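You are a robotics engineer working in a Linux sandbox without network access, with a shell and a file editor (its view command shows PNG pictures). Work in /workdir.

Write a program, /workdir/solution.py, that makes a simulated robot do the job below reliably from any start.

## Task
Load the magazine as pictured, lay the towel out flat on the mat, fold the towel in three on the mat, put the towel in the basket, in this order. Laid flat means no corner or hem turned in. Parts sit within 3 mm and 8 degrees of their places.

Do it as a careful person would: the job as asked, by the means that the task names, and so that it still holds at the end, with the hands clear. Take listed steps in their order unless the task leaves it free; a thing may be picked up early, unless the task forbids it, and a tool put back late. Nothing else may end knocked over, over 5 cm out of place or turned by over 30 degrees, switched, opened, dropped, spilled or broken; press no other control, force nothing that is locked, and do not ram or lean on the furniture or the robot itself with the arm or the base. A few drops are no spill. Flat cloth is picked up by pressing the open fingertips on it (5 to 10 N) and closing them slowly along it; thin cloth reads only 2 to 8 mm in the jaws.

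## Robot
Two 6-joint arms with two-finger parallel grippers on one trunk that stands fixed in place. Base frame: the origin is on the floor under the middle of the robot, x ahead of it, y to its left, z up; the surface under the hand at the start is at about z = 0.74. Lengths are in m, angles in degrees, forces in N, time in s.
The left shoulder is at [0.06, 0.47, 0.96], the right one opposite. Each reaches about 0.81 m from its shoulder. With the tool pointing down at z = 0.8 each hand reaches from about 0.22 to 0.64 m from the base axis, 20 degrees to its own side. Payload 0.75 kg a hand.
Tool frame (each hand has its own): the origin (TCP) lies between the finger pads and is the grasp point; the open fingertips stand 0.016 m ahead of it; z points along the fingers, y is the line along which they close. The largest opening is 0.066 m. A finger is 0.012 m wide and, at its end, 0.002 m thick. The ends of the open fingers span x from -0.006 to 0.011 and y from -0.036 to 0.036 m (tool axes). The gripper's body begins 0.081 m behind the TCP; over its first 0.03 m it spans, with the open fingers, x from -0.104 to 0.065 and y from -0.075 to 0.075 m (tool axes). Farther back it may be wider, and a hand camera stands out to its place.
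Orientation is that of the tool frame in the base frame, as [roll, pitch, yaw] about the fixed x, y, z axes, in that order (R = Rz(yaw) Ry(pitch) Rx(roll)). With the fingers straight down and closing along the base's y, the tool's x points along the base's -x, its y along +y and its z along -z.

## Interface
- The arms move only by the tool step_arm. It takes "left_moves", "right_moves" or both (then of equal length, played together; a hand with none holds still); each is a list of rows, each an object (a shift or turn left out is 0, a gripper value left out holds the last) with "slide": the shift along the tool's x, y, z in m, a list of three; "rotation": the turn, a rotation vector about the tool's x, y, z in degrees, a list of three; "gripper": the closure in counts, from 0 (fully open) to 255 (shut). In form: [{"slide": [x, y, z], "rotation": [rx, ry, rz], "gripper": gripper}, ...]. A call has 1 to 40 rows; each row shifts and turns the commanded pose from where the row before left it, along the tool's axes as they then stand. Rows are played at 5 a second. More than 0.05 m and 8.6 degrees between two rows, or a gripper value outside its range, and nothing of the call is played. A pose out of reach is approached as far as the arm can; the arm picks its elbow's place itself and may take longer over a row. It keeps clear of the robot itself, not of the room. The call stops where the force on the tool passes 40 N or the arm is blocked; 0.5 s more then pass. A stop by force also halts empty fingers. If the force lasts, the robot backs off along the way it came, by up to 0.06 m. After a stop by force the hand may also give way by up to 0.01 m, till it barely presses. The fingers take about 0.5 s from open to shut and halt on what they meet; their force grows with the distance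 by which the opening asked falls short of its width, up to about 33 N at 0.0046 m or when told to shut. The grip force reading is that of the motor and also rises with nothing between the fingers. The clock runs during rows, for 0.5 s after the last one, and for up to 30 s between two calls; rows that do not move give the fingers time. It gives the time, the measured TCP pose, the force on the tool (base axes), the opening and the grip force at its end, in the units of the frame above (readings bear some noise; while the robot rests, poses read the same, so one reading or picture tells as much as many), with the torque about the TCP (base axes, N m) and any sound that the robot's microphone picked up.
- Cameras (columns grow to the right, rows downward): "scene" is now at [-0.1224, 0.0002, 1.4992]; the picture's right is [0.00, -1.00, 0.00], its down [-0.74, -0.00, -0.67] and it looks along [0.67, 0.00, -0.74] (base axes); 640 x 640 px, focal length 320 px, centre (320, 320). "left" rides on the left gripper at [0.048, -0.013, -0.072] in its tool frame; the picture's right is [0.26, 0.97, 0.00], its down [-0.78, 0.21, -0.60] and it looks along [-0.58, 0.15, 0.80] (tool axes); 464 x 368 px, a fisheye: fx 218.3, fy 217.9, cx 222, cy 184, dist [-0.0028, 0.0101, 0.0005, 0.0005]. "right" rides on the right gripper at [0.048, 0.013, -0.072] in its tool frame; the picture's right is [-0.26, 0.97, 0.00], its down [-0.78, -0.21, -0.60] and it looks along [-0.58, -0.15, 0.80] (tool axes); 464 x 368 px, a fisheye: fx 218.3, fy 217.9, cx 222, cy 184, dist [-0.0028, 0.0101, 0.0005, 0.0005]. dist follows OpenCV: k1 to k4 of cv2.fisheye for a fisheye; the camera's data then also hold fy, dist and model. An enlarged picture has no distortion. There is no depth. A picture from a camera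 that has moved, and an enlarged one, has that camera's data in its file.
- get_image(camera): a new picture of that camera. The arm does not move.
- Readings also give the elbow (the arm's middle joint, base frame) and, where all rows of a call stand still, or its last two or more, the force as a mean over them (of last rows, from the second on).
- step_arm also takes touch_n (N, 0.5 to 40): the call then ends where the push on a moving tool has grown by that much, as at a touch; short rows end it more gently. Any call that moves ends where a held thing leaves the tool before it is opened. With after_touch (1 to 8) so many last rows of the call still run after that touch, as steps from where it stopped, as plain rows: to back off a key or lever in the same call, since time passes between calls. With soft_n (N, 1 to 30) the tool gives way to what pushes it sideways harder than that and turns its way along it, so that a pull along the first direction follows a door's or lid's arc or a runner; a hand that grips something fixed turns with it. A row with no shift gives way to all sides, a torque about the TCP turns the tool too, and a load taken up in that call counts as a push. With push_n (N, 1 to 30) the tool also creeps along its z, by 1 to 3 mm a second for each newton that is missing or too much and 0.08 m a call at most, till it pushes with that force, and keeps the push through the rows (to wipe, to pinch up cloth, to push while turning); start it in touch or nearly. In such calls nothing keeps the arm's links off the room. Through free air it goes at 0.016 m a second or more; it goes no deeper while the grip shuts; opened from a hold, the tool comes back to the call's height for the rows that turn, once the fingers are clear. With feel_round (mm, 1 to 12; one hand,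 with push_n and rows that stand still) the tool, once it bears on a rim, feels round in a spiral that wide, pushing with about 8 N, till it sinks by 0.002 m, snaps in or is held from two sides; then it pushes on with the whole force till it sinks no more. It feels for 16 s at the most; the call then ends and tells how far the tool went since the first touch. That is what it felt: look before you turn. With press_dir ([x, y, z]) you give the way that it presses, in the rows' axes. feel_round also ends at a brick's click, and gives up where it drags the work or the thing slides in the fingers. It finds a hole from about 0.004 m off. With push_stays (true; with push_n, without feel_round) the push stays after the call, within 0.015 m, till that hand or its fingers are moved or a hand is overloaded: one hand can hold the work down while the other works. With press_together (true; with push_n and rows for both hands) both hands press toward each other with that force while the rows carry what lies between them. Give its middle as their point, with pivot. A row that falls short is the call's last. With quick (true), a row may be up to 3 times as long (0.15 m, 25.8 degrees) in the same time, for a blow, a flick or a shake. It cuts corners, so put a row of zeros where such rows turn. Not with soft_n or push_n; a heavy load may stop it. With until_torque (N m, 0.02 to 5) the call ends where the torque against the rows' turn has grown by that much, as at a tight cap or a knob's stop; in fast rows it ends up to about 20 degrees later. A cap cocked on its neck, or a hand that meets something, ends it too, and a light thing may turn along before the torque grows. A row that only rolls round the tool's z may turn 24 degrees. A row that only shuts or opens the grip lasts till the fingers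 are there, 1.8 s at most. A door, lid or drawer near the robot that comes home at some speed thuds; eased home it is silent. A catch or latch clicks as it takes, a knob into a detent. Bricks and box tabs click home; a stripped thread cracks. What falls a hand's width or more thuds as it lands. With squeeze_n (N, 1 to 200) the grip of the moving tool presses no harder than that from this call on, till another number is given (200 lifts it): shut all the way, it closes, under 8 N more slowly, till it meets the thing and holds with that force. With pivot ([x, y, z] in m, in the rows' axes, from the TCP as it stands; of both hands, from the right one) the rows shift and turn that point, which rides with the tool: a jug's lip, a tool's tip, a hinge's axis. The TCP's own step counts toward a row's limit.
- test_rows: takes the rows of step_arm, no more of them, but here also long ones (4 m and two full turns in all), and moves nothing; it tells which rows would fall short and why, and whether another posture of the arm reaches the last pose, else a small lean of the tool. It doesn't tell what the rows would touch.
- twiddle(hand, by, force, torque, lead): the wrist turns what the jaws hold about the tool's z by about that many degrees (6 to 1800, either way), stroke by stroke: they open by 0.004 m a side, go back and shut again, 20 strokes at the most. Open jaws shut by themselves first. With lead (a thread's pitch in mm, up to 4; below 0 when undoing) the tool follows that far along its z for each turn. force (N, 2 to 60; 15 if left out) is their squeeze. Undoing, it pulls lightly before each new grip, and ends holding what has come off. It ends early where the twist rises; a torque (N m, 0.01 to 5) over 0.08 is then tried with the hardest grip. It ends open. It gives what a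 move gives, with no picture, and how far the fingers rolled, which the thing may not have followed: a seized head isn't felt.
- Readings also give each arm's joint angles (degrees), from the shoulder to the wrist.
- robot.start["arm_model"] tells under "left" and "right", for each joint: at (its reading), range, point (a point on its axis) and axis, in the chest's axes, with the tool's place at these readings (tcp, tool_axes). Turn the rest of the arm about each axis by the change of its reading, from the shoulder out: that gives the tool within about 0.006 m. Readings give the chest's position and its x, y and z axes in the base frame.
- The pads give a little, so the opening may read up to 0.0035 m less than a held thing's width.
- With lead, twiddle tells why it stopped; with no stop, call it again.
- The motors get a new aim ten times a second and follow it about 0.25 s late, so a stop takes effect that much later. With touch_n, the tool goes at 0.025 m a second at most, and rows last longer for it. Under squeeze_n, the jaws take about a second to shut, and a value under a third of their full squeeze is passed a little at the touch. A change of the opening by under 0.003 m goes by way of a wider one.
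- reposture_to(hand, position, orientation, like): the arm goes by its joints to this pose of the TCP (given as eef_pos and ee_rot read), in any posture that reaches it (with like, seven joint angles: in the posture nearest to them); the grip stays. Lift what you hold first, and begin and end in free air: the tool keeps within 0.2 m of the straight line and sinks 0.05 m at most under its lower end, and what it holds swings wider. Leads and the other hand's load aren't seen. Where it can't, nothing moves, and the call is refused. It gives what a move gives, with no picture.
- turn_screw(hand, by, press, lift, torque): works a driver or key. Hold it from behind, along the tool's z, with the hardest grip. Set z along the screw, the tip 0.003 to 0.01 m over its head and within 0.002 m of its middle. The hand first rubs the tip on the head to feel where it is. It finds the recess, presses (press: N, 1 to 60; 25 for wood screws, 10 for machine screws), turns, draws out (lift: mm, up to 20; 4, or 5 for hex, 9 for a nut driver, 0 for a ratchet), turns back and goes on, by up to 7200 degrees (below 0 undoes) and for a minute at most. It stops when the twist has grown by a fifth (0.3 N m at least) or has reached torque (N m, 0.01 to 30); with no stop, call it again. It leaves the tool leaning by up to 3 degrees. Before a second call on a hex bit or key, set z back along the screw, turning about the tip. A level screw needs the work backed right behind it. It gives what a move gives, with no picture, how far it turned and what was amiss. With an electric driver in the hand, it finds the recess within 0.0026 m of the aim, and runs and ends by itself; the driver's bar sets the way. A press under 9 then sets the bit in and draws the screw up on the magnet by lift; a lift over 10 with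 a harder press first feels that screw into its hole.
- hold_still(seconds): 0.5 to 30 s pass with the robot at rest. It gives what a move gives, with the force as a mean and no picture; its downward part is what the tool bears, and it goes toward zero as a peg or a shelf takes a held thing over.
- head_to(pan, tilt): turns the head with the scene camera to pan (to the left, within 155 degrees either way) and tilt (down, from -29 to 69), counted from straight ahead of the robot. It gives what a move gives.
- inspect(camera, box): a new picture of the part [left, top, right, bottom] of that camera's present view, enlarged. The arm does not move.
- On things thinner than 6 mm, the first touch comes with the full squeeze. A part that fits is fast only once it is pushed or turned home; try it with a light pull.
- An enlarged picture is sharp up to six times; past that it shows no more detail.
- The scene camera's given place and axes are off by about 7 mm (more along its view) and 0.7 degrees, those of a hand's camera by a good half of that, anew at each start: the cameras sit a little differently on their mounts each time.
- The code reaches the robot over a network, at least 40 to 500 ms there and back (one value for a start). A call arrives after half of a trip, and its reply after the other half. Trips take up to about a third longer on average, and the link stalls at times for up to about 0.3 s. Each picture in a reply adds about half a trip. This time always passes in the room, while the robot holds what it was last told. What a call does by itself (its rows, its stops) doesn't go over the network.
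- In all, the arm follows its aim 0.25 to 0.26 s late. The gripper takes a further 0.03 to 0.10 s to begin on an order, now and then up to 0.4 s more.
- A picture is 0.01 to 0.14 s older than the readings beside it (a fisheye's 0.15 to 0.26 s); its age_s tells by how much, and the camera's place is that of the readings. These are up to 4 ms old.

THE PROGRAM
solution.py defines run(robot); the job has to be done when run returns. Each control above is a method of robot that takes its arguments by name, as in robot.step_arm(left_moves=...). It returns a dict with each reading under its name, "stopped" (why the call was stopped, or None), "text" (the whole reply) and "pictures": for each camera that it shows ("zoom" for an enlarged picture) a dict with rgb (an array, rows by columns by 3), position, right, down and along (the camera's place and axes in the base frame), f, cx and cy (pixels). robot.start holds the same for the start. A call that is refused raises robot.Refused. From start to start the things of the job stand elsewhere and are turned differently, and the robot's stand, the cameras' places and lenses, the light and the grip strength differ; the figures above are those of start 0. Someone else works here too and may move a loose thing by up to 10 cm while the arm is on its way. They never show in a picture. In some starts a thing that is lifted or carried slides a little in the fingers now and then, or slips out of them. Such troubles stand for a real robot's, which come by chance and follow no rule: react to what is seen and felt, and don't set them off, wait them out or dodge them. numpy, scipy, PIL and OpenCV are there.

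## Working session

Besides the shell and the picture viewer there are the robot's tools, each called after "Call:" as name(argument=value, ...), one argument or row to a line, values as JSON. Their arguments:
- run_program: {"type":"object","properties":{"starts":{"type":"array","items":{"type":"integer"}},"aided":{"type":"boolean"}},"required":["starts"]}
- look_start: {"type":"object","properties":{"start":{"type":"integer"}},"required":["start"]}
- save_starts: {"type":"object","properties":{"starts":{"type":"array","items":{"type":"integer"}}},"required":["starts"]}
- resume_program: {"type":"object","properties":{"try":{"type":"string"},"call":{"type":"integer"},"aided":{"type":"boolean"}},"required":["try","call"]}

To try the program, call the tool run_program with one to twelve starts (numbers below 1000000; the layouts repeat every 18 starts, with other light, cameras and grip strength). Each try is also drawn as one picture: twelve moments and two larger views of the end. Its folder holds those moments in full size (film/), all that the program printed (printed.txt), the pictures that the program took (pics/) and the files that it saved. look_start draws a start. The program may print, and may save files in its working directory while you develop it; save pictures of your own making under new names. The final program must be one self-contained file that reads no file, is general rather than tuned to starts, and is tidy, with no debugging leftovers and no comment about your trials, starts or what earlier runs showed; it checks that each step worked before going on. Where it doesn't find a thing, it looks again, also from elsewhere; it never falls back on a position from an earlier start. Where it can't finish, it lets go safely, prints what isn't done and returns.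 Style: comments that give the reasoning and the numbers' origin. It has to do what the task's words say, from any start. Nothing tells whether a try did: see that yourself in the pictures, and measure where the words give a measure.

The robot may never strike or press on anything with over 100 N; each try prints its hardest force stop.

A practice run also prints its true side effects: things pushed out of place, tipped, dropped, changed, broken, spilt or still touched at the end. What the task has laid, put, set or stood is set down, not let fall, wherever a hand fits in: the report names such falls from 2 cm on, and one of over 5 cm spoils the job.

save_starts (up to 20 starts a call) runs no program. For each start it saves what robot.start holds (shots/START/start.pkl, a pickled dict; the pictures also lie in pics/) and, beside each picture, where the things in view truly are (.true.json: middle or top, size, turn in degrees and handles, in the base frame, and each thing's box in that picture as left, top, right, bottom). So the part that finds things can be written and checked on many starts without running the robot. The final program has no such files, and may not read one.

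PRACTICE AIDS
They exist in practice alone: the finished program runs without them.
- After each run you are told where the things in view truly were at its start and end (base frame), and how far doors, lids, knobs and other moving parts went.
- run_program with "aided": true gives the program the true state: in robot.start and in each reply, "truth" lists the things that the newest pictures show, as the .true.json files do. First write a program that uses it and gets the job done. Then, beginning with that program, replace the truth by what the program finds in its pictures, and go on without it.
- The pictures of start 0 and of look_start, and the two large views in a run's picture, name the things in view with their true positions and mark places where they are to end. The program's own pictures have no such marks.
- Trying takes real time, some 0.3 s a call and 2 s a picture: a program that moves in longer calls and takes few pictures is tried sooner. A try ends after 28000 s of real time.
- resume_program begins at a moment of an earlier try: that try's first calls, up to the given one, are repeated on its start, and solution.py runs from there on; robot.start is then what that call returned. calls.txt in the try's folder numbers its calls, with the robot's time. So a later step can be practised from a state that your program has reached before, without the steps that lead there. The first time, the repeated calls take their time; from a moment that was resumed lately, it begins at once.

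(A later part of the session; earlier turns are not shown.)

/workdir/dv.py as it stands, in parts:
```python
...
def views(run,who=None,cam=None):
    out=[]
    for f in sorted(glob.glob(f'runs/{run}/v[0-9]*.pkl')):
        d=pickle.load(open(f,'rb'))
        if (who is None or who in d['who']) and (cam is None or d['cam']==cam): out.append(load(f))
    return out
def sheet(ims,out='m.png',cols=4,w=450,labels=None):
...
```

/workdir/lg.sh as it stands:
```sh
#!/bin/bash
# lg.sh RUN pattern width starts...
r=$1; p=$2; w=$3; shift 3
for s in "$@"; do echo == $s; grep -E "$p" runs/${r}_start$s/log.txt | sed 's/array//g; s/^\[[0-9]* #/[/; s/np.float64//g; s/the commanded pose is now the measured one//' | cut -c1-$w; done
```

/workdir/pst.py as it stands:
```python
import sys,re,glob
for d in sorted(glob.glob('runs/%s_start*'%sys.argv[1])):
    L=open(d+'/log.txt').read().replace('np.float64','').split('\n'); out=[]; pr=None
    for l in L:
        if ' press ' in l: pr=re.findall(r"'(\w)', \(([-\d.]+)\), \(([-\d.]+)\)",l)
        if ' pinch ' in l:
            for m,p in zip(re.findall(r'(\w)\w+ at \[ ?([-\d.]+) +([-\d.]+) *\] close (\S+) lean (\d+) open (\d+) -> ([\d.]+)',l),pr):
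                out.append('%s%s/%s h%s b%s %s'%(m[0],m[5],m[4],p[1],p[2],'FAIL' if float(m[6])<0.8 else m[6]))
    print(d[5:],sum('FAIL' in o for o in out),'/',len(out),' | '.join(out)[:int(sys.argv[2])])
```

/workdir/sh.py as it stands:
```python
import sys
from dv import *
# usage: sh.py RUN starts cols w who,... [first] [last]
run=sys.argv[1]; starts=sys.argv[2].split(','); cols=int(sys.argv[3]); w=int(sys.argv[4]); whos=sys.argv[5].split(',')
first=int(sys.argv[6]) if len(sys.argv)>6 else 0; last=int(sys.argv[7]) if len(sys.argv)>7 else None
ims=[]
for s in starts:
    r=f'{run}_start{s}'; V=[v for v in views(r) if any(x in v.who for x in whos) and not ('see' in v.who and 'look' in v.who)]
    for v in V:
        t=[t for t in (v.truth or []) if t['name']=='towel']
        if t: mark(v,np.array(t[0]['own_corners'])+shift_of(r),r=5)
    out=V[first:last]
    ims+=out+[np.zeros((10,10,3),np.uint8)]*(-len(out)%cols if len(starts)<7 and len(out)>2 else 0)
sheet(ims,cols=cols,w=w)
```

Call:
run_program(
  starts=[1,2,4,5,11,12],
  aided=true,
)

```text
start 1: the program ran to its end; ended at 715 s after 399 calls; force stops 0; side effects: none; picture: runs/035_start1/film.png
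truly, at the start (base frame, m): plain weld tip middle [0.4, 0.258, 0.751], turned 65.0 degrees; plain weld tip middle [0.288, 0.26, 0.751], turned 141.0 degrees; plain weld tip middle [0.398, 0.2, 0.751], turned -165.0 degrees; plain weld tip middle [0.334, 0.504, 0.751], turned -12.0 degrees; plain weld tip middle [0.36, 0.211, 0.751], turned 131.0 degrees; coated weld tip middle [0.41, 0.502, 0.751], turned 39.0 degrees; coated weld tip middle [0.351, 0.316, 0.751], turned 142.0 degrees; coated weld tip middle [0.31, 0.56, 0.751], turned -12.0 degrees; coated weld tip middle [0.367, 0.451, 0.751], turned 69.0 degrees; coated weld tip middle [0.277, 0.199, 0.751], turned 178.0 degrees; magazine cover middle [0.528, 0.396, 0.75], turned -57.0 degrees; towel middle [0.36, -0.33, 0.757], its own corners [[0.392, -0.277, 0.755], [0.42, -0.413, 0.741], [0.398, -0.365, 0.764], [0.282, -0.239, 0.741]], 28% lying open; mat top [0.42, -0.025, 0.744], turned -90.0 degrees; basket top [0.679, -0.298, 0.744], turned -115.0 degrees
truly, at the end (base frame, m): plain weld tip middle [0.4, 0.258, 0.751], turned 65.0 degrees; plain weld tip middle [0.288, 0.26, 0.751], turned 141.0 degrees; plain weld tip middle [0.396, 0.203, 0.751], turned -155.0 degrees; plain weld tip middle [0.334, 0.504, 0.751], turned -12.0 degrees; plain weld tip middle [0.36, 0.211, 0.751], turned 131.0 degrees; coated weld tip middle [0.41, 0.502, 0.751], turned 39.0 degrees; coated weld tip middle [0.351, 0.316, 0.751], turned 142.0 degrees; coated weld tip middle [0.31, 0.56, 0.751], turned -12.0 degrees; coated weld tip middle [0.367, 0.451, 0.751], turned 69.0 degrees; coated weld tip middle [0.277, 0.199, 0.751], turned 178.0 degrees; magazine cover middle [0.528, 0.396, 0.75], turned -57.0 degrees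; towel middle [0.46, 0.026, 0.746], its own corners [[0.305, -0.098, 0.745], [0.341, 0.19, 0.744], [0.536, 0.158, 0.748], [0.534, -0.135, 0.745]], 85% lying open; mat top [0.42, -0.025, 0.744], turned -90.0 degrees; basket top [0.679, -0.298, 0.744], turned -115.0 degrees
wall 2334

start 2: the program ran to its end; ended at 724 s after 429 calls; force stops 0; side effects: none; picture: runs/035_start2/film.png
truly, at the start (base frame, m): plain weld tip middle [0.353, 0.07, 0.751], turned 127.0 degrees; plain weld tip middle [0.391, 0.183, 0.751], turned -98.0 degrees; plain weld tip middle [0.344, 0.342, 0.751], turned -110.0 degrees; plain weld tip middle [0.34, 0.113, 0.751], turned 18.0 degrees; plain weld tip middle [0.462, 0.268, 0.751], turned 86.0 degrees; coated weld tip middle [0.299, 0.155, 0.751], turned 98.0 degrees; coated weld tip middle [0.442, 0.042, 0.751], turned -164.0 degrees; coated weld tip middle [0.31, 0.06, 0.751], turned -6.0 degrees; coated weld tip middle [0.344, 0.159, 0.751], turned 90.0 degrees; coated weld tip middle [0.615, 0.192, 0.751], turned 85.0 degrees; magazine cover middle [0.57, 0.309, 0.75], turned 13.0 degrees; towel middle [0.374, -0.55, 0.758], its own corners [[0.44, -0.538, 0.741], [0.385, -0.653, 0.742], [0.353, -0.672, 0.768], [0.353, -0.489, 0.741]], 34% lying open; mat top [0.47, -0.175, 0.744], turned -90.0 degrees; basket top [0.651, -0.55, 0.744], turned -95.0 degrees
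truly, at the end (base frame, m): plain weld tip middle [0.353, 0.07, 0.751], turned 127.0 degrees; plain weld tip middle [0.391, 0.183, 0.751], turned -98.0 degrees; plain weld tip middle [0.344, 0.342, 0.751], turned -110.0 degrees; plain weld tip middle [0.34, 0.113, 0.751], turned 18.0 degrees; plain weld tip middle [0.462, 0.268, 0.751], turned 86.0 degrees; coated weld tip middle [0.299, 0.155, 0.751], turned 98.0 degrees; coated weld tip middle [0.442, 0.042, 0.751], turned -164.0 degrees; coated weld tip middle [0.31, 0.06, 0.751], turned -6.0 degrees; coated weld tip middle [0.344, 0.159, 0.751], turned 90.0 degrees; magazine cover middle [0.57, 0.309, 0.75], turned 13.0 degrees; towel middle [0.473, -0.143, 0.747], its own corners [[0.352, -0.302, 0.745], [0.32, -0.008, 0.755], [0.56, 0.008, 0.756], [0.553, -0.269, 0.767]], 85% lying open; mat top [0.47, -0.175, 0.744], turned -90.0 degrees; basket top [0.651, -0.55, 0.744], turned -95.0 degrees
wall 2139

start 4: the program ran to its end; ended at 685 s after 365 calls; force stops 0; side effects: none; picture: runs/035_start4/film.png
truly, at the start (base frame, m): plain weld tip middle [0.481, 0.337, 0.751], turned -141.0 degrees; plain weld tip middle [0.431, 0.247, 0.751], turned 91.0 degrees; plain weld tip middle [0.353, 0.518, 0.751], turned -9.0 degrees; plain weld tip middle [0.606, 0.483, 0.751], turned -155.0 degrees; plain weld tip middle [0.369, 0.361, 0.751], turned 0.0 degrees; coated weld tip middle [0.643, 0.438, 0.751], turned -155.0 degrees; coated weld tip middle [0.434, 0.323, 0.751], turned 5.0 degrees; coated weld tip middle [0.469, 0.423, 0.751], turned -52.0 degrees; coated weld tip middle [0.489, 0.287, 0.751], turned 59.0 degrees; coated weld tip middle [0.368, 0.27, 0.751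], turned -109.0 degrees; magazine cover middle [0.56, 0.587, 0.75], turned 166.0 degrees; towel middle [0.432, -0.29, 0.757], its own corners [[0.434, -0.263, 0.741], [0.479, -0.368, 0.741], [0.487, -0.38, 0.785], [0.339, -0.237, 0.741]], 31% lying open; mat top [0.52, 0.025, 0.744], turned -90.0 degrees; basket top [0.755, -0.368, 0.744], turned -97.0 degrees
truly, at the end (base frame, m): plain weld tip middle [0.431, 0.247, 0.751], turned 91.0 degrees; plain weld tip middle [0.353, 0.518, 0.751], turned -9.0 degrees; plain weld tip middle [0.369, 0.361, 0.751], turned 0.0 degrees; coated weld tip middle [0.434, 0.323, 0.751], turned 5.0 degrees; coated weld tip middle [0.489, 0.287, 0.751], turned 59.0 degrees; coated weld tip middle [0.368, 0.27, 0.751], turned -109.0 degrees; magazine cover middle [0.56, 0.587, 0.75], turned 166.0 degrees; towel middle [0.567, -0.014, 0.747], its own corners [[0.458, -0.178, 0.741], [0.41, 0.113, 0.745], [0.63, 0.14, 0.747], [0.655, -0.121, 0.746]], 80% lying open; mat top [0.52, 0.025, 0.744], turned -90.0 degrees; basket top [0.755, -0.368, 0.744], turned -97.0 degrees
wall 2066

start 5: the program ran to its end; ended at 628 s after 347 calls; force stops 0; side effects: none; picture: runs/035_start5/film.png
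truly, at the start (base frame, m): plain weld tip middle [0.389, 0.132, 0.751], turned -145.0 degrees; plain weld tip middle [0.304, 0.164, 0.751], turned 139.0 degrees; plain weld tip middle [0.282, 0.103, 0.751], turned 98.0 degrees; plain weld tip middle [0.272, 0.254, 0.751], turned -67.0 degrees; plain weld tip middle [0.345, 0.191, 0.751], turned 173.0 degrees; coated weld tip middle [0.348, 0.143, 0.751], turned -19.0 degrees; coated weld tip middle [0.336, 0.352, 0.751], turned 48.0 degrees; coated weld tip middle [0.281, 0.217, 0.751], turned 81.0 degrees; coated weld tip middle [0.283, 0.3, 0.751], turned -116.0 degrees; coated weld tip middle [0.33, 0.309, 0.751], turned 51.0 degrees; magazine cover middle [0.489, 0.378, 0.75], turned -173.0 degrees; towel middle [0.385, -0.507, 0.76], its own corners [[0.385, -0.482, 0.741], [0.403, -0.596, 0.741], [0.406, -0.61, 0.743], [0.316, -0.433, 0.745]], 29% lying open; mat top [0.42, -0.125, 0.744], turned -90.0 degrees; basket top [0.564, -0.529, 0.744], turned -85.0 degrees
truly, at the end (base frame, m): plain weld tip middle [0.389, 0.132, 0.751], turned -145.0 degrees; plain weld tip middle [0.304, 0.164, 0.751], turned 139.0 degrees; plain weld tip middle [0.282, 0.103, 0.751], turned 98.0 degrees; plain weld tip middle [0.272, 0.254, 0.751], turned -67.0 degrees; plain weld tip middle [0.345, 0.191, 0.751], turned 173.0 degrees; coated weld tip middle [0.348, 0.143, 0.751], turned -19.0 degrees; coated weld tip middle [0.336, 0.352, 0.751], turned 48.0 degrees; coated weld tip middle [0.281, 0.217, 0.751], turned 81.0 degrees; coated weld tip middle [0.283, 0.3, 0.751], turned -116.0 degrees; coated weld tip middle [0.33, 0.309, 0.751], turned 51.0 degrees; magazine cover middle [0.489, 0.378, 0.75], turned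 -173.0 degrees; towel middle [0.449, -0.121, 0.747], its own corners [[0.369, 0.023, 0.748], [0.581, 0.029, 0.752], [0.598, -0.261, 0.745], [0.335, -0.245, 0.755]], 86% lying open; mat top [0.42, -0.125, 0.744], turned -90.0 degrees; basket top [0.564, -0.529, 0.744], turned -85.0 degrees
wall 1905

start 11: the program ran to its end; ended at 658 s after 389 calls; force stops 0; side effects: none; picture: runs/035_start11/film.png
truly, at the start (base frame, m): plain weld tip middle [0.37, 0.199, 0.751], turned -57.0 degrees; plain weld tip middle [0.412, 0.217, 0.751], turned 79.0 degrees; plain weld tip middle [0.235, 0.23, 0.751], turned 74.0 degrees; plain weld tip middle [0.359, 0.452, 0.751], turned -42.0 degrees; plain weld tip middle [0.58, 0.264, 0.751], turned 52.0 degrees; coated weld tip middle [0.451, 0.344, 0.751], turned -42.0 degrees; coated weld tip middle [0.362, 0.283, 0.751], turned -54.0 degrees; coated weld tip middle [0.337, 0.566, 0.751], turned -60.0 degrees; coated weld tip middle [0.29, 0.21, 0.751], turned -107.0 degrees; coated weld tip middle [0.393, 0.41, 0.751], turned -45.0 degrees; magazine cover middle [0.558, 0.476, 0.75], turned -10.0 degrees; towel middle [0.375, -0.376, 0.757], its own corners [[0.398, -0.369, 0.741], [0.386, -0.491, 0.741], [0.31, -0.486, 0.741], [0.34, -0.285, 0.741]], 37% lying open; mat top [0.42, -0.025, 0.744], turned -90.0 degrees; basket top [0.617, -0.42, 0.744], turned -66.0 degrees; basket middle [0.617, -0.42, 0.76], turned -66.0 degrees
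truly, at the end (base frame, m): plain weld tip middle [0.37, 0.199, 0.751], turned -57.0 degrees; plain weld tip middle [0.412, 0.217, 0.751], turned 79.0 degrees; plain weld tip middle [0.235, 0.23, 0.751], turned 74.0 degrees; plain weld tip middle [0.58, 0.264, 0.751], turned 52.0 degrees; coated weld tip middle [0.362, 0.283, 0.751], turned -54.0 degrees; coated weld tip middle [0.337, 0.566, 0.751], turned -60.0 degrees; coated weld tip middle [0.29, 0.21, 0.751], turned -107.0 degrees; magazine cover middle [0.558, 0.476, 0.75], turned -10.0 degrees; towel middle [0.412, 0.117, 0.755], its own corners [[0.337, 0.044, 0.752], [0.548, 0.159, 0.771], [0.313, 0.13, 0.764], [0.361, 0.163, 0.741]], 32% lying open; mat top [0.42, -0.025, 0.744], turned -90.0 degrees; basket top [0.617, -0.42, 0.744], turned -66.0 degrees
wall 1970

start 12: the program ran to its end; ended at 269 s after 212 calls; force stops 0; side effects: mg towel on the floor; picture: runs/035_start12/film.png
truly, at the start (base frame, m): plain weld tip middle [0.592, 0.374, 0.751], turned -171.0 degrees; plain weld tip middle [0.618, 0.328, 0.751], turned 44.0 degrees; plain weld tip middle [0.461, 0.468, 0.751], turned 170.0 degrees; plain weld tip middle [0.562, 0.465, 0.751], turned 171.0 degrees; plain weld tip middle [0.515, 0.436, 0.751], turned 6.0 degrees; coated weld tip middle [0.436, 0.27, 0.751], turned 121.0 degrees; coated weld tip middle [0.478, 0.231, 0.751], turned -17.0 degrees; coated weld tip middle [0.412, 0.15, 0.751], turned -105.0 degrees; coated weld tip middle [0.428, 0.228, 0.751], turned -52.0 degrees; coated weld tip middle [0.45, 0.352, 0.751], turned -47.0 degrees; magazine cover middle [0.699, 0.447, 0.75], turned -59.0 degrees; towel middle [0.484, -0.377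, 0.758], its own corners [[0.477, -0.354, 0.741], [0.525, -0.459, 0.741], [0.521, -0.489, 0.747], [0.403, -0.283, 0.741]], 32% lying open; mat top [0.57, -0.075, 0.744], turned -90.0 degrees; basket top [0.686, -0.462, 0.744], turned -89.0 degrees
truly, at the end (base frame, m): plain weld tip middle [0.592, 0.374, 0.751], turned -171.0 degrees; plain weld tip middle [0.618, 0.328, 0.751], turned 44.0 degrees; plain weld tip middle [0.461, 0.468, 0.751], turned 170.0 degrees; plain weld tip middle [0.562, 0.465, 0.751], turned 171.0 degrees; plain weld tip middle [0.515, 0.436, 0.751], turned 6.0 degrees; coated weld tip middle [0.436, 0.27, 0.751], turned 121.0 degrees; coated weld tip middle [0.478, 0.231, 0.751], turned -17.0 degrees; coated weld tip middle [0.412, 0.15, 0.751], turned -105.0 degrees; coated weld tip middle [0.428, 0.228, 0.751], turned -52.0 degrees; coated weld tip middle [0.45, 0.352, 0.751], turned -47.0 degrees; magazine cover middle [0.699, 0.447, 0.75], turned -59.0 degrees; towel middle [0.35, 0.06, 0.015], its own corners [[0.434, -0.023, 0.019], [0.28, 0.142, 0.007], [0.3, 0.111, 0.001], [0.295, -0.019, 0.001]], 27% lying open; mat top [0.57, -0.075, 0.744], turned -90.0 degrees; basket top [0.686, -0.462, 0.744], turned -89.0 degrees
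wall 609
```

```bash
cd /workdir; python3 pst.py 035 900; ./lg.sh 035 "ROUND|TROUBLE|tug|^\[.*\]  truth" 150 1 2 4 5 11 12 | sed 's/truth \[\[.*\]\]//' | awk '{printf "%s | ", $0} /==/{print ""}' | cut -c1-2500
```

```text
035_start1 1 / 14 r48/4 h-3.2 b4.4 2.5 | l48/11 h-9.1 b9.4 2.2 | l48/4 h-8.6 b8.9 2.5 | l48/4 h-4.1 b4.9 2.5 | r48/4 h-2.4 b2.6 2.5 | l48/4 h-4.5 b5.6 2.2 | r48/4 h-1.5 b1.9 2.5 | r48/48 h-8.4 b11.1 2.2 | l48/19 h-7.8 b9.3 2.7 | l48/4 h-2.9 b4.9 3.5 | r48/15 h-6.0 b7.6 2.2 | l48/4 h-7.3 b6.4 FAIL | l54/4 h-9.0 b9.0 2.5 | l48/4 h-5.4 b5.9 2.5
035_start11 1 / 15 r48/4 h-4.9 b5.8 2.6 | r48/4 h-6.0 b7.5 1.9 | r48/4 h-3.7 b6.1 2.6 | r48/4 h-4.4 b5.7 9.6 | l48/11 h-7.3 b6.8 2.6 | l48/4 h-5.8 b6.4 2.6 | l48/4 h-4.8 b5.6 2.2 | r48/4 h-4.1 b5.5 2.2 | l48/4 h-5.1 b6.7 2.6 | r48/4 h-1.4 b3.8 2.2 | r48/24 h-5.7 b8.4 2.6 | r48/4 h-3.6 b4.9 2.9 | l48/7 h-8.7 b7.9 2.6 | l48/4 h-6.7 b5.9 FAIL | l54/4 h-8.1 b8.0 1.9
035_start12 0 / 3 r48/4 h-4.2 b3.8 2.8 | l48/40 h-11.3 b12.1 2.2 | l48/15 h-8.4 b8.3 2.4
035_start2 1 / 13 r48/4 h-5.7 b5.4 2.7 | l48/32 h-11.6 b11.6 2.2 | l48/48 h-12.0 b12.5 2.4 | l48/4 h-7.1 b8.9 2.7 | r48/11 h-6.1 b6.9 2.2 | r48/4 h-8.5 b7.7 2.7 | l48/36 h-11.5 b10.6 3.0 | r48/4 h-6.5 b5.2 3.0 | l48/44 h-10.6 b11.4 2.7 | r48/4 h-8.2 b8.2 7.8 | l48/24 h-9.2 b9.4 FAIL | l54/24 h-9.5 b10.0 2.2 | l48/36 h-9.6 b11.0 2.7
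035_start4 0 / 13 r48/4 h-3.9 b6.4 2.7 | r48/4 h-8.8 b9.2 3.5 | r48/4 h-9.9 b9.6 4.3 | r48/4 h-6.4 b7.9 2.3 | r48/4 h-4.9 b6.7 8.2 | r48/4 h-7.4 b7.0 2.3 | l48/19 h-7.2 b8.0 2.3 | l48/4 h-8.8 b9.7 2.0 | l48/4 h-6.6 b6.5 2.7 | r48/4 h-6.5 b6.9 2.3 | r48/32 h-12.6 b12.2 3.1 | l48/32 h-10.1 b13.0 2.7 | l48/7 h-8.4 b9.7 2.7
035_start5 1 / 13 r48/4 h-3.1 b4.7 3.4 | r48/4 h-1.5 b4.2 2.9 | r48/4 h-4.1 b6.0 3.6 | l48/19 h-10.1 b10.7 2.3 | l48/15 h-9.7 b9.5 2.6 | l48/4 h-6.2 b5.5 FAIL | l54/4 h-7.1 b5.6 2.6 | r48/4 h-3.0 b4.9 2.6 | r48/36 h-9.3 b12.2 2.6 | l48/32 h-10.1 b9.7 3.9 | l48/15 h-7.8 b8.3 2.1 | l48/4 h-5.8 b5.1 2.1 | r48/7 h-3.3 b4.7 2.6
== 1 | 
[51 v25]   0.28 | ROUND 0 call 51 None False | [68 v28]   0.49 | [94 v32]   0.55 | [126 v38]   0.9 | ROUND 1 call 126 open ['(317,164) 89° 274/295', '(301,-125) 90° 296/273'] | [174 v49]   0.85 | ROUND 2 call 174 lay ['(330,116) 90° 251/179', '(328,-182) 90° 259/245'] | [189 v49]   0.84 | [189 v49] tug ([[([ 558.9, -170.8]), ([ 590.3, -171.5])], [([ 338.8, -165.8]), ([ 310.4, -165.2])]], None) | [195 v51]   0.84 | ROUND 3 call 195 smooth ['(339,112) 89° 244/297', '(344,-183) 88° 294/140'] | [243 v62]   0.71 | ROUND 4 call 243 lay ['(335,119) 90° 202/243', '(327,-180) 89° 201/200'] | [260 v65]   0.41 | [287 v69]   0.36 | [316 v75]   0.37 | ROUND 5 call 316 open False | [332 v78]   0.57 | [368 v83]   0.53 | [399 v89]   0.85 | ROUND 6 call 399 open ['(338,178) 87° 92/235', '(303,-109) 95° 4/164'] | == 2 | 
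[51 v25]   0.34 | ROUND 0 call 51 None False | [68 v28]   0.44 | [93 v32]   0.46 | [125 v38]   0.75 | ROUND 1 call 125 open ['(325,8) 87° 223/164', '(360,-243) 96° 150/93'] | [176 v49]   0.9 | ROUND 2 call 176 lay None | [218 v49]   0.9 | [218 v49] tug ([[([332.4, -70.5]), ([332.2, -65.8])], [([ 336.2, -150.6]), ([ 345.4, -345.5])]], None) | [224 v51]   0.9 | ROUND 3 call 224 smooth None | [237 v51]   0.91 | [237 v51] tug ([[([ 606.7, -194. ]), ([ 616.2, -193.5])], [([ 355.5, -205.8]), ([ 336.5, -206.7])]], None) | [243 v53]   0.91 | ROUND 4 call 243 smooth None | [260 v56]   0.35 | [285 v60]   0.54 | TROUBLE OutOfReach("no corner of the towel is in the left hand's reach") ['open_out', 'first_in_reach'] | [291 v62]   0.55 | ROUND 5 call 291 open None | [307 v65]   0.3 | [335 v69]   0.4 | TROUBLE OutOfReach("no corner of the towel is in the left hand's reach") ['open_out', 'first_in_reach'] | [341 v71]   0.42 | ROUND 6 call 341 open False | [358 v74]   0.47 | [397 v79]   0.48 | [429 v85]   0.85 | ROUND 7 call 429 open ['(334,-23) 91° 271/168', '(361,-315) 92° 177/251'] | == 4 | 
[51 v25]   0.31 | ROUND 0 call 51 None False | [67 v28]   0.31 | [88 v31]   0.29 | [111 v34]   0.36 | TROUBLE Trouble('no corner of the towel was found') ['open_out', 'hold_true_corner'] | [120 v36]   0.39 | ROUND 1 call 120 open False | [136 v39]   0.46 | TROUBLE Trouble("the towel's corner is not where it was") ['open_out', 'take'] | [147 v42]   0.47 | ROUND 2 call 147 open False | [163 v45]   0.48 | [183 v48]   0.51 | [207 v52]   0.57 | [239 v58]   0.82 | ROUND 3 call 239 open ['(418,143) 91° 266/169', '(439,-150) 89° 184/201'] | [289 v69]   0.84 | ROUND 4 call 289 lay None | [306 v72]   0.47 | [333 v76]   0.5 | [365 v82]   0.8 | ROUND 5 call 365 open ['(404,114) 83° 175/50', '(449,-173) 87° 86/229']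 | == 5 | 
[51 v25]   0.29 | ROUND 0 call 51 None False | [67 v28]   0.4 | [87 v31]   0.38 | [107 v34]   0.41 | [132 v38]   0.54 | [165 v44]   0.84 | ROUND 1 call 165 open ['(311,32) 93° 268/74', '(343,-261) 90° 230/216'] | [226 v56]   0.83 | ROUND 2 call 226 lay None | [243 v59]   0.39 | [267 v63]   0.52 | [298 v69]   0.81 | ROUND 3 call 298 open ['(304,51) 91° 242/50', '(352,-239) 122° 29/160'] | [347 v80]   0.86 | ROUND 4 call 347 lay None | == 11 | 
[51 v25]   0.37 | ROUND 0 call 51 None False | [67 v28]   0.49 | TROUBLE Trouble("the towel's corner is not where it was") ['open_out', 'take'] | [78 v31]   0.5 | ROUND 1 call 78 open False | [94 v34]   0.42 | [114 v37]   0.3 | [134 v40]   0.57 | [158 v44]   0.55 | [188 v50]   0.89 | ROUND 2 call 188 open ['(333,147) 88° 271/270', '(343,-144) 96° 82/270'] | [237 v61]   0.85 | ROUND 3 call 237 lay ['(339,116) 89° 245/210', '(335,-182) 90° 178/81'] | [284 v72]   0.68 | ROUND 4 call 284 lay ['(336,114) 90° 73/99', '(318,-171) 90° 49/38'] | [300 v75]   0.36 | [320 v78]   0.43 | [344 v82]   0.44 | [389 v89]   0.32 | ROUND 5 call 389 open False | == 12 | 
[51 v25]   0.32 | ROUND 0 call 51 None False | [67 v28]   0.5 | [91 v32]   0.51 | TROUBLE Trouble('the towel slipped from the right hand') ['open_out', 'lay_away', 'g', 'lay', '_mv', 'move'] | [124 v38]   0.27 | ROUND 1 call 124 open False | [126 v40]   0.27 | TROUBLE OutOfReach("the towel is out of the right hand's reach") ['open_out', 'hold_true_corner', 'take_anywhere'] | [130 v42]   0.27 | ROUND 2 call 130 open False | [132 v44]   0.27 | TROUBLE OutOfReach("the towel is out of the right hand's reach") ['open_out', 'hold_true_corner', 'take_anywhere'] | [136 v46]   0.27 | ROUND 3 call 136 open False | [138 v48]   0.27 | TROUBLE OutOfReach("the towel is out of the right hand's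 reach") ['open_out', 'hold_true_corner', 'take_anywhere'] | [142 v50]   0.27 | ROUND 4 call 142 open False | [144 v52]   0.27 | TROUBLE OutOfReach("the towel is out of the right hand's reach") ['open_out', 'hold_true_corner', 'take_anywhere'] | [148 v54]   0.27 | ROUND 5 call 148 open False | [150 v56]   0.27 | TROUBLE OutOfReach("the towel is out of the right hand's reach") ['open_out', 'hold_true_corner', 'take_anywhere'] | [154 v58]   0.27 | ROUND 6 call 154 open False | [156 v60]   0.27 | TROUBLE OutOfReach("the towel is out of the right hand's reach") ['open_out', 'hold_true_corner', 'take_anywhere'] | [160 v62]   0.27 | ROUND 7 call 160 open False | [162 v64]   0.27 | TROUBLE OutOfReach("the towel is out of the right hand's reach") ['open_out', 'hold_true_corner', 'take_anywhere'] | [166 v66]   0.27 | ROUND 8 call 166 open False | [168 v68]   0.27 | TROUBLE OutOfReach("the towel is out of the right hand's reach") ['open_out', 'hold_true_corner', 'take_anywhere'] | [172 v70]   0.27 | ROUND 9 call 172 open False | [174 v72]   0.27 | TROUBLE OutOfReach("the towel is out of the right hand's reach") ['open_out', 'hold_true_corner', 'take_anywhere'] | [178 v74]   0.27 | ROUND 10 call 178 open False | [180 v76]   0.27 | TROUBLE OutOfReach("the towel is out of the right hand's reach") ['open_out', 'hold_true_corner', 'take_anywhere'] | [184 v78]   0.27 | ROUND 11 call 184 open False | [186 v80]   0.27 | TROUBLE OutOfReach("the towel is out of the right hand's reach") ['open_out', 'hold_true_corner', 'take_anywhere'] | [190 v82]   0.27 | ROUND 12 call 190 open False | [192 v84]   0.27 | TROUBLE OutOfReach("the towel is out of the right hand's reach") ['open_out', 'hold_true_corner', 'take_anywhere'] | [196 v86]   0.27 | ROUND 13 call 196 open False | [198 v88]   0.27 | TROUBLE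 OutOfRe
```

```bash
cd /workdir && python3 sh.py 035 1,2,4 10 190 see; cp m.png m0.png; python3 sh.py 035 5,11,12 10 190 see; cp m.png m1.png
```

```text
(no output)
```

View /workdir/m0.png

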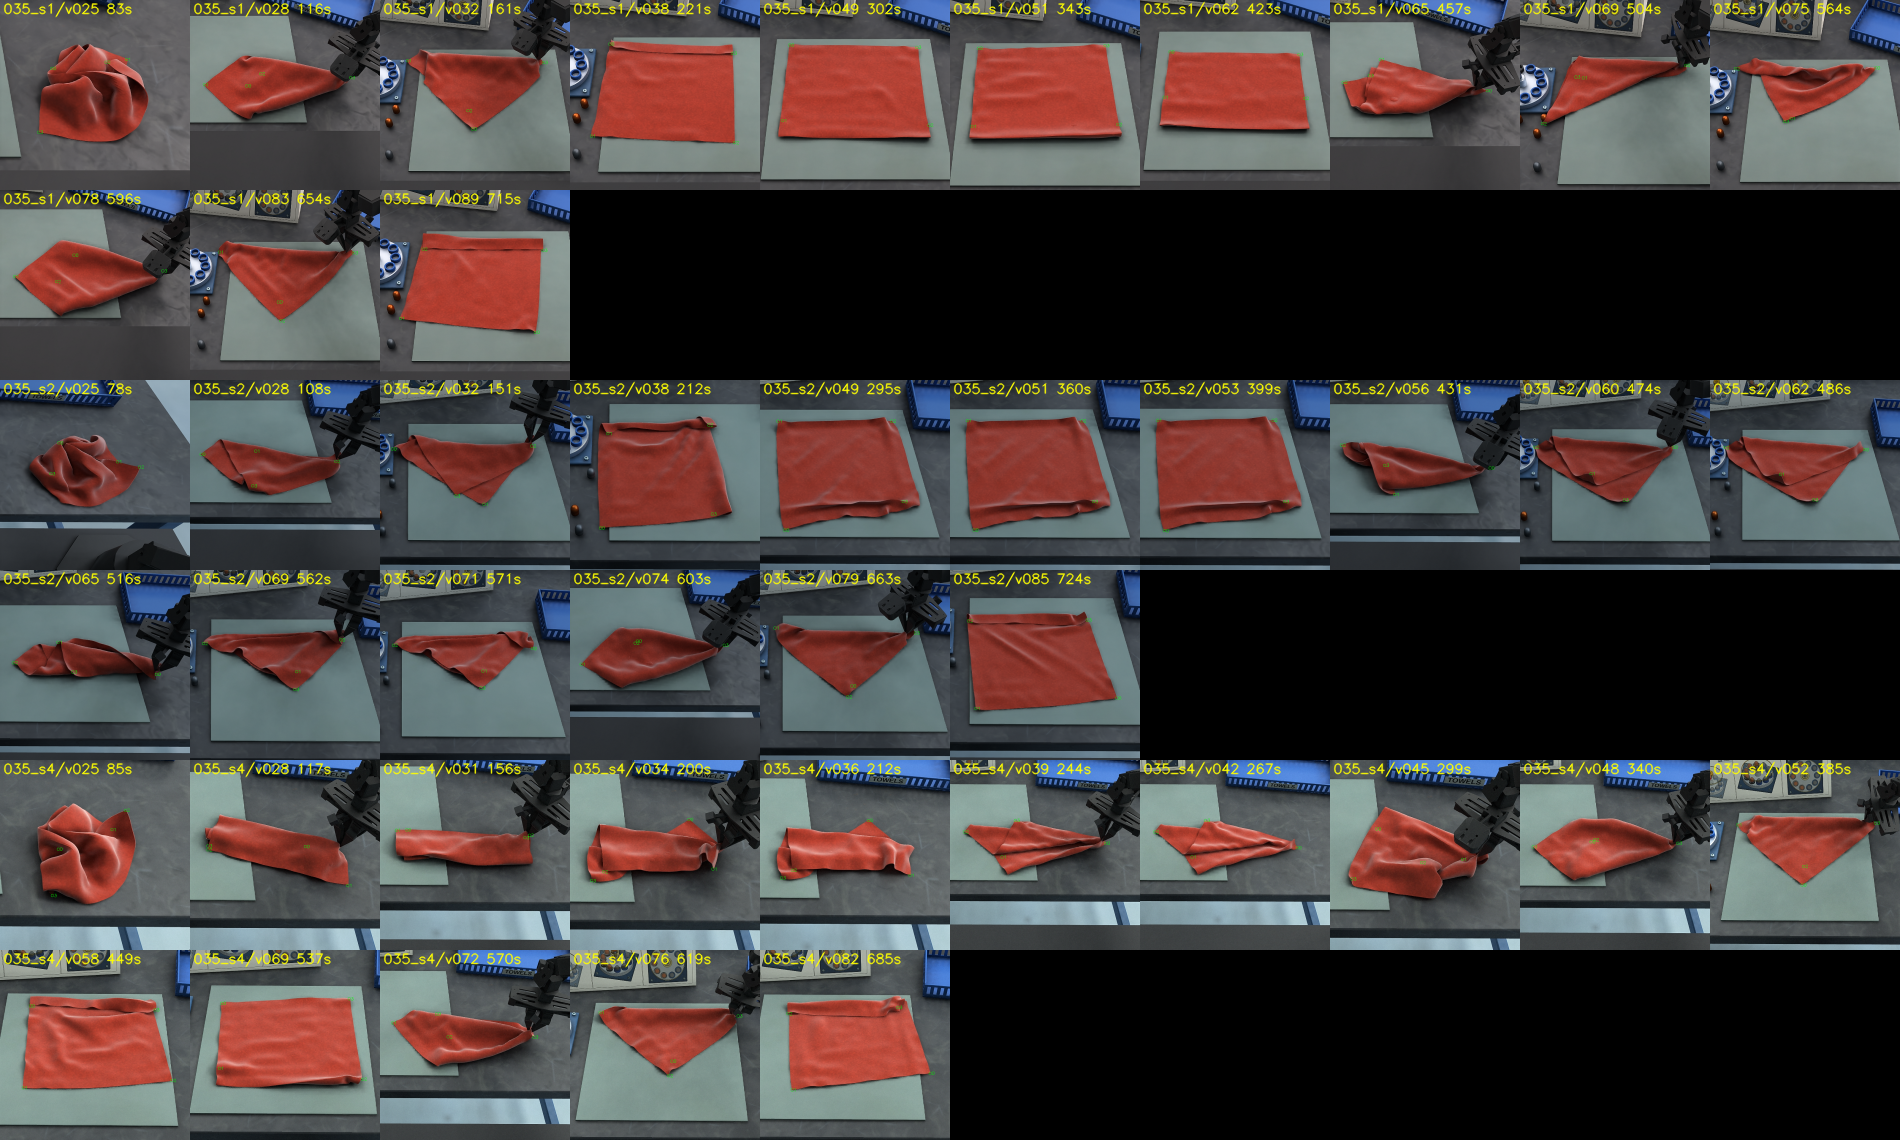

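View /workdir/m1.png

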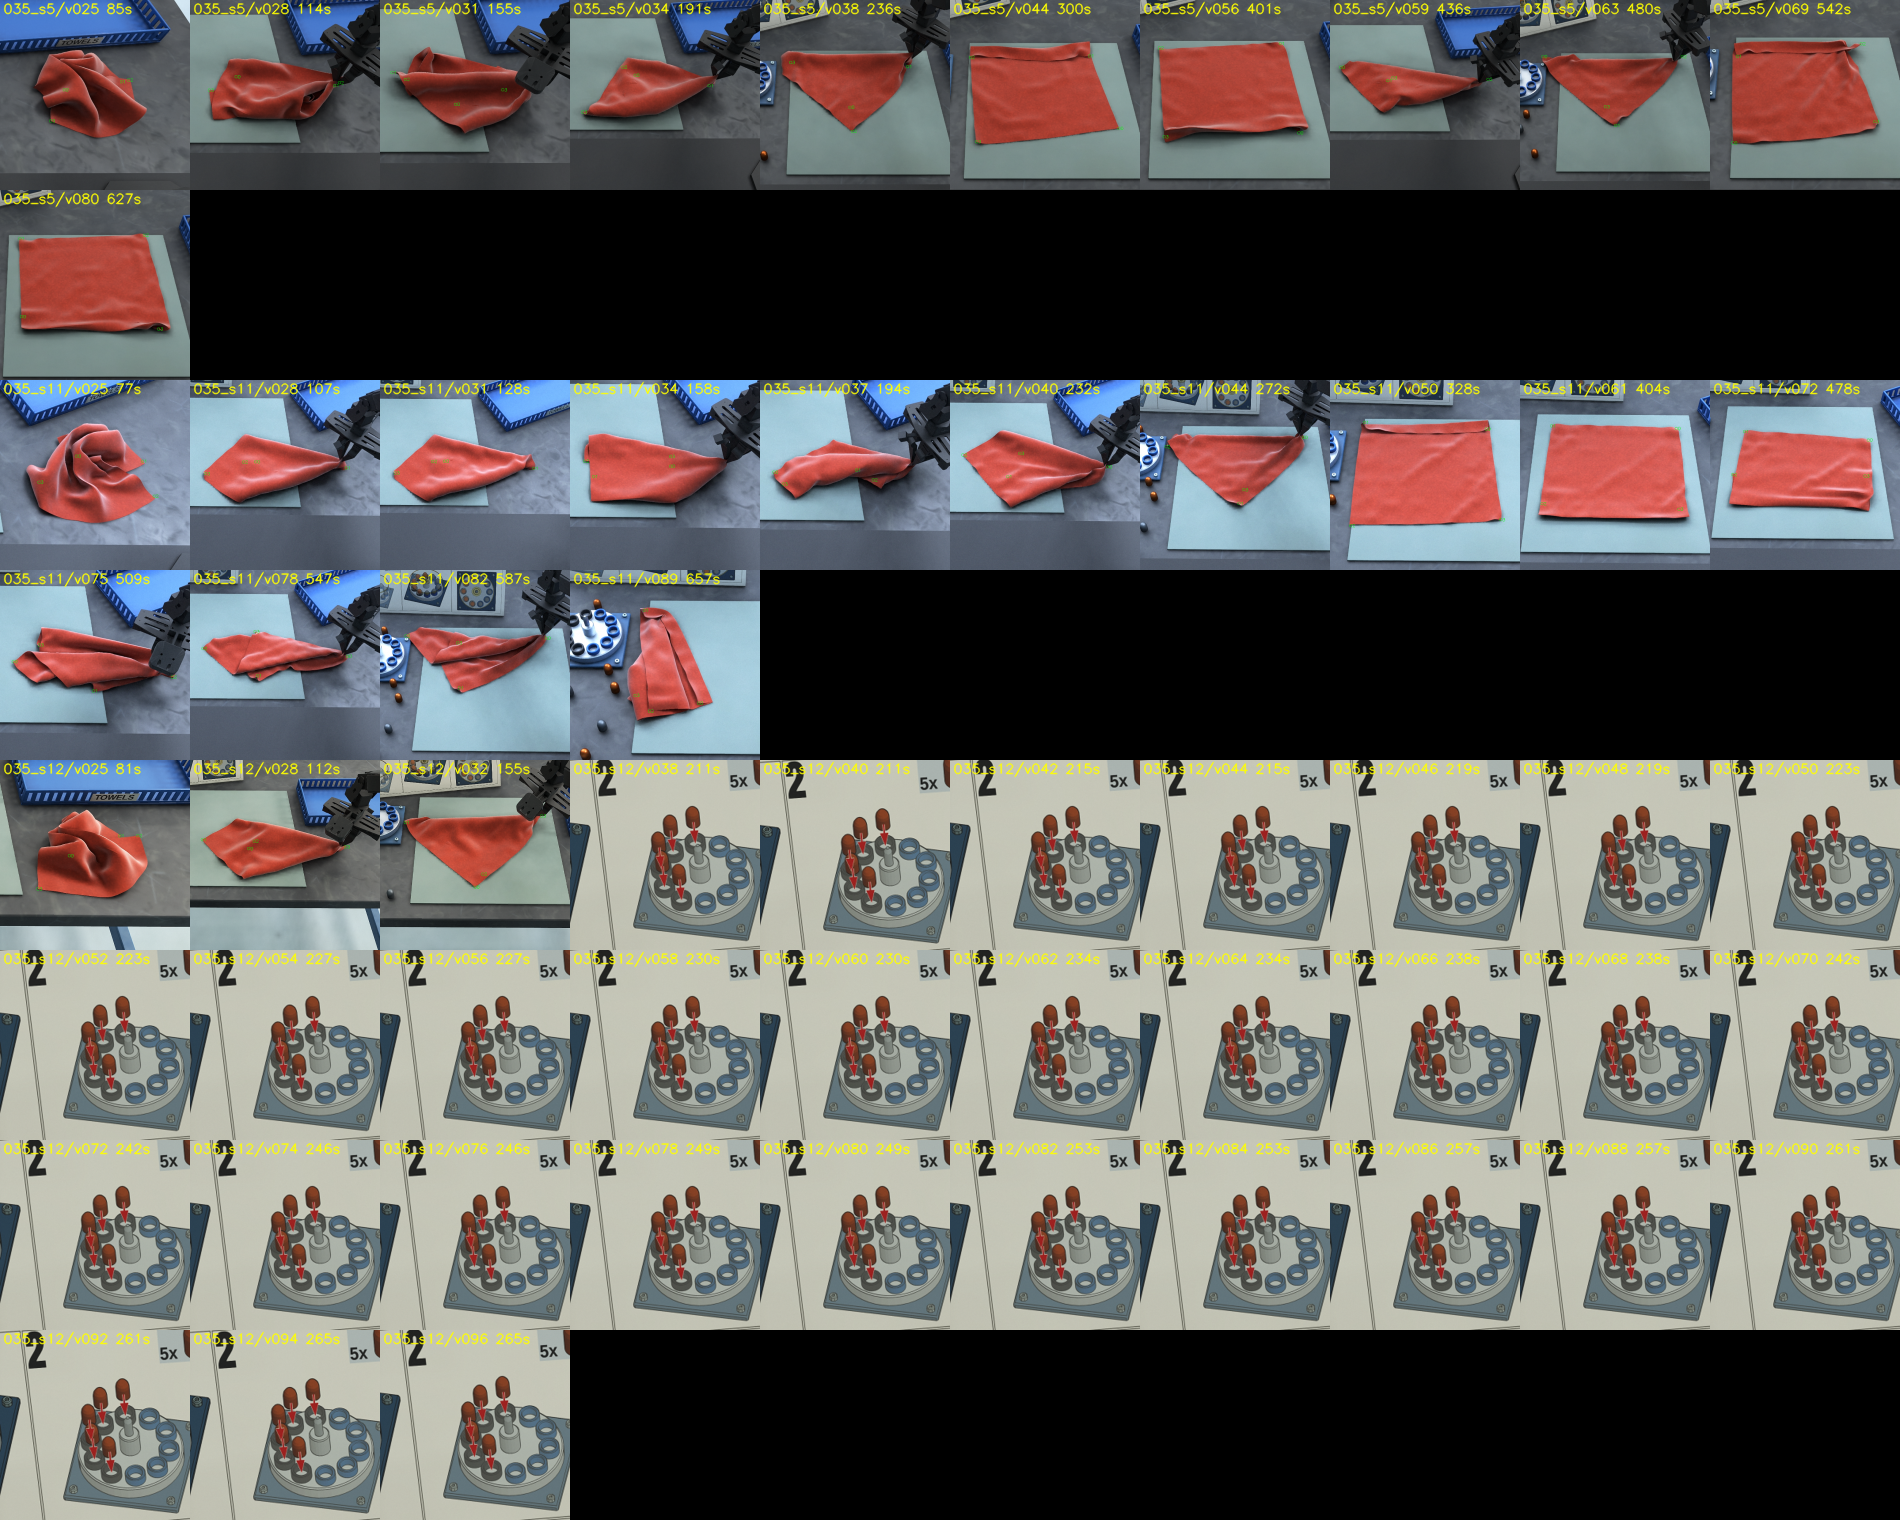

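```bash
cd /workdir && ./lg.sh 035 "hanging|hang |left the|TROUBLE" 170 12 | head -12; python3 - <<'E'
from dv import *
ims=[]
for s,a,b in ((1,33,49),(11,45,61),(12,33,37),(5,39,56)):
    V=[v for v in views('035_start%d'%s) if a<=v.n<=b and ('_peek' in v.who or '_mv' in v.who)]
    ims+=V[:12]+[np.zeros((10,10,3),np.uint8)]*(12-len(V[:12]))
sheet(ims,cols=6,w=300)
E
```

```text
== 12
[82 v30] hanging truth [[481, -38, 104], [470, 123, 302], [502, -60, 117], [497, -233, 299]] 0.28
[81 v29] hang 300.0
[109 v34] hanging truth [[485, 88, 311], [490, 86, 78], [493, -201, 77], [485, -212, 314]] 0.07
  [187] {'stopped': 'stopped in row 11 (right hand): the held thing left the tool; '}
[113 v35] hanging truth [[460, 100, 320], [448, 106, 92], [402, 76, 1], [414, 49, 90]] 0.12
[115 v36] hanging truth [[454, 102, 329], [442, 101, 100], [414, 125, -3], [421, 46, 97]] 0.11
[108 v33] hang 276.7
TROUBLE Trouble('the towel slipped from the right hand') ['open_out', 'lay_away', 'g', 'lay', '_mv', 'move']
TROUBLE OutOfReach("the towel is out of the right hand's reach") ['open_out', 'hold_true_corner', 'take_anywhere']
TROUBLE OutOfReach("the towel is out of the right hand's reach") ['open_out', 'hold_true_corner', 'take_anywhere']
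TROUBLE OutOfReach("the towel is out of the right hand's reach") ['open_out', 'hold_true_corner', 'take_anywhere']Traceback (most recent call last):
  File "<stdin>", line 4, in <module>
AttributeError: 'View' object has no attribute 'n'
```

```bash
cd /workdir && cat dv.py | head -40
```

```text
from lib import *
import pickle,glob
np.set_printoptions(precision=4,suppress=True,linewidth=170)
def load(f):
    d=pickle.load(open(f,'rb')); v=View.__new__(View); v.__dict__.update(d); v.rgb=cv2.imdecode(d['rgb'],1)[...,::-1].copy(); v.file=f; return v
def views(run,who=None,cam=None):
    out=[]
    for f in sorted(glob.glob(f'runs/{run}/v[0-9]*.pkl')):
        d=pickle.load(open(f,'rb'))
        if (who is None or who in d['who']) and (cam is None or d['cam']==cam): out.append(load(f))
    return out
def sheet(ims,out='m.png',cols=4,w=450,labels=None):
    T=[]
    for k,i in enumerate(ims):
        lab=labels[k] if labels else ''
        if isinstance(i,View): lab=lab or i.file[5:-4].replace('start','s')+' %.0fs'%i.t; i=i.rgb
        if i.ndim==2: i=np.dstack([np.clip(i*(255 if i.max()<=1 else 1),0,255).astype(np.uint8)]*3)
        i=cv2.resize(i,(w,int(i.shape[0]*w/i.shape[1])),interpolation=cv2.INTER_AREA if w<i.shape[1] else cv2.INTER_CUBIC); i=np.ascontiguousarray(i)
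        cv2.putText(i,lab,(3,13),0,0.45,(255,255,0),1,cv2.LINE_AA); T.append(i)
    h=max(i.shape[0] for i in T); W=np.zeros((h*((len(T)+cols-1)//cols),w*cols,3),np.uint8)
    for k,i in enumerate(T): W[k//cols*h:k//cols*h+i.shape[0],k%cols*w:k%cols*w+w]=i
    cv2.imwrite(out,W[...,::-1])
import json
def start_truth(s):
    T=json.load(open(glob.glob(f'shots/{s%18}/pics/*scene*.true.json')[0]))
    return T['things'] if isinstance(T,dict) else T
def state(run): return pickle.load(open(f'runs/{run}/state.pkl','rb'))
def shift_of(run):
    s=int(run.split('start')[1]); return state(run)['mat'][0]-[t for t in start_truth(s) if t['name']=='mat'][0]['top']
def mark(v,P,col=(0,255,0),r=4,names=None):
    for k,p in enumerate(np.atleast_2d(v.project(P))):
        if not np.all(np.abs(p)<5000): continue
        cv2.circle(v.rgb,tuple(np.round(p).astype(int)),r,col,1)
        if names is not False: cv2.putText(v.rgb,str(k if names is None else names[k]),tuple(np.round(p+5).astype(int)),0,0.5,col)
def offline(run,k=0):
    """arms, mat and room of an earlier run"""
    st=state(run); mat=Rectangle(st['mat'][0],st['mat'][1],[.36,.36]); s0=pickle.load(open('shots/%d/start.pkl'%(int(run.split('start')[1])%18),'rb'))
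    arms=[Arm(n,s0) for n in ('left','right')]
    for a in arms: a.offsets,a.shift,a.mount=st['arms'][a.name]
    class FR:
```

```bash
cd /workdir && sed -i 's/v.file=f; return v/v.file=f; v.n=int(f[-7:-4]); return v/' dv.py && python3 - <<'E'
from dv import *
ims=[]
for s,a,b in ((1,34,49),(11,46,61),(12,34,37),(5,40,56)):
    V=[v for v in views('035_start%d'%s) if a<=v.n<=b and ('_peek' in v.who or '_mv' in v.who)]
    n=12 if s!=12 else 6
    ims+=V[:n]+[np.zeros((10,10,3),np.uint8)]*(n-len(V[:n]))
sheet(ims,cols=6,w=280)
E
```

```text
(no output)
```

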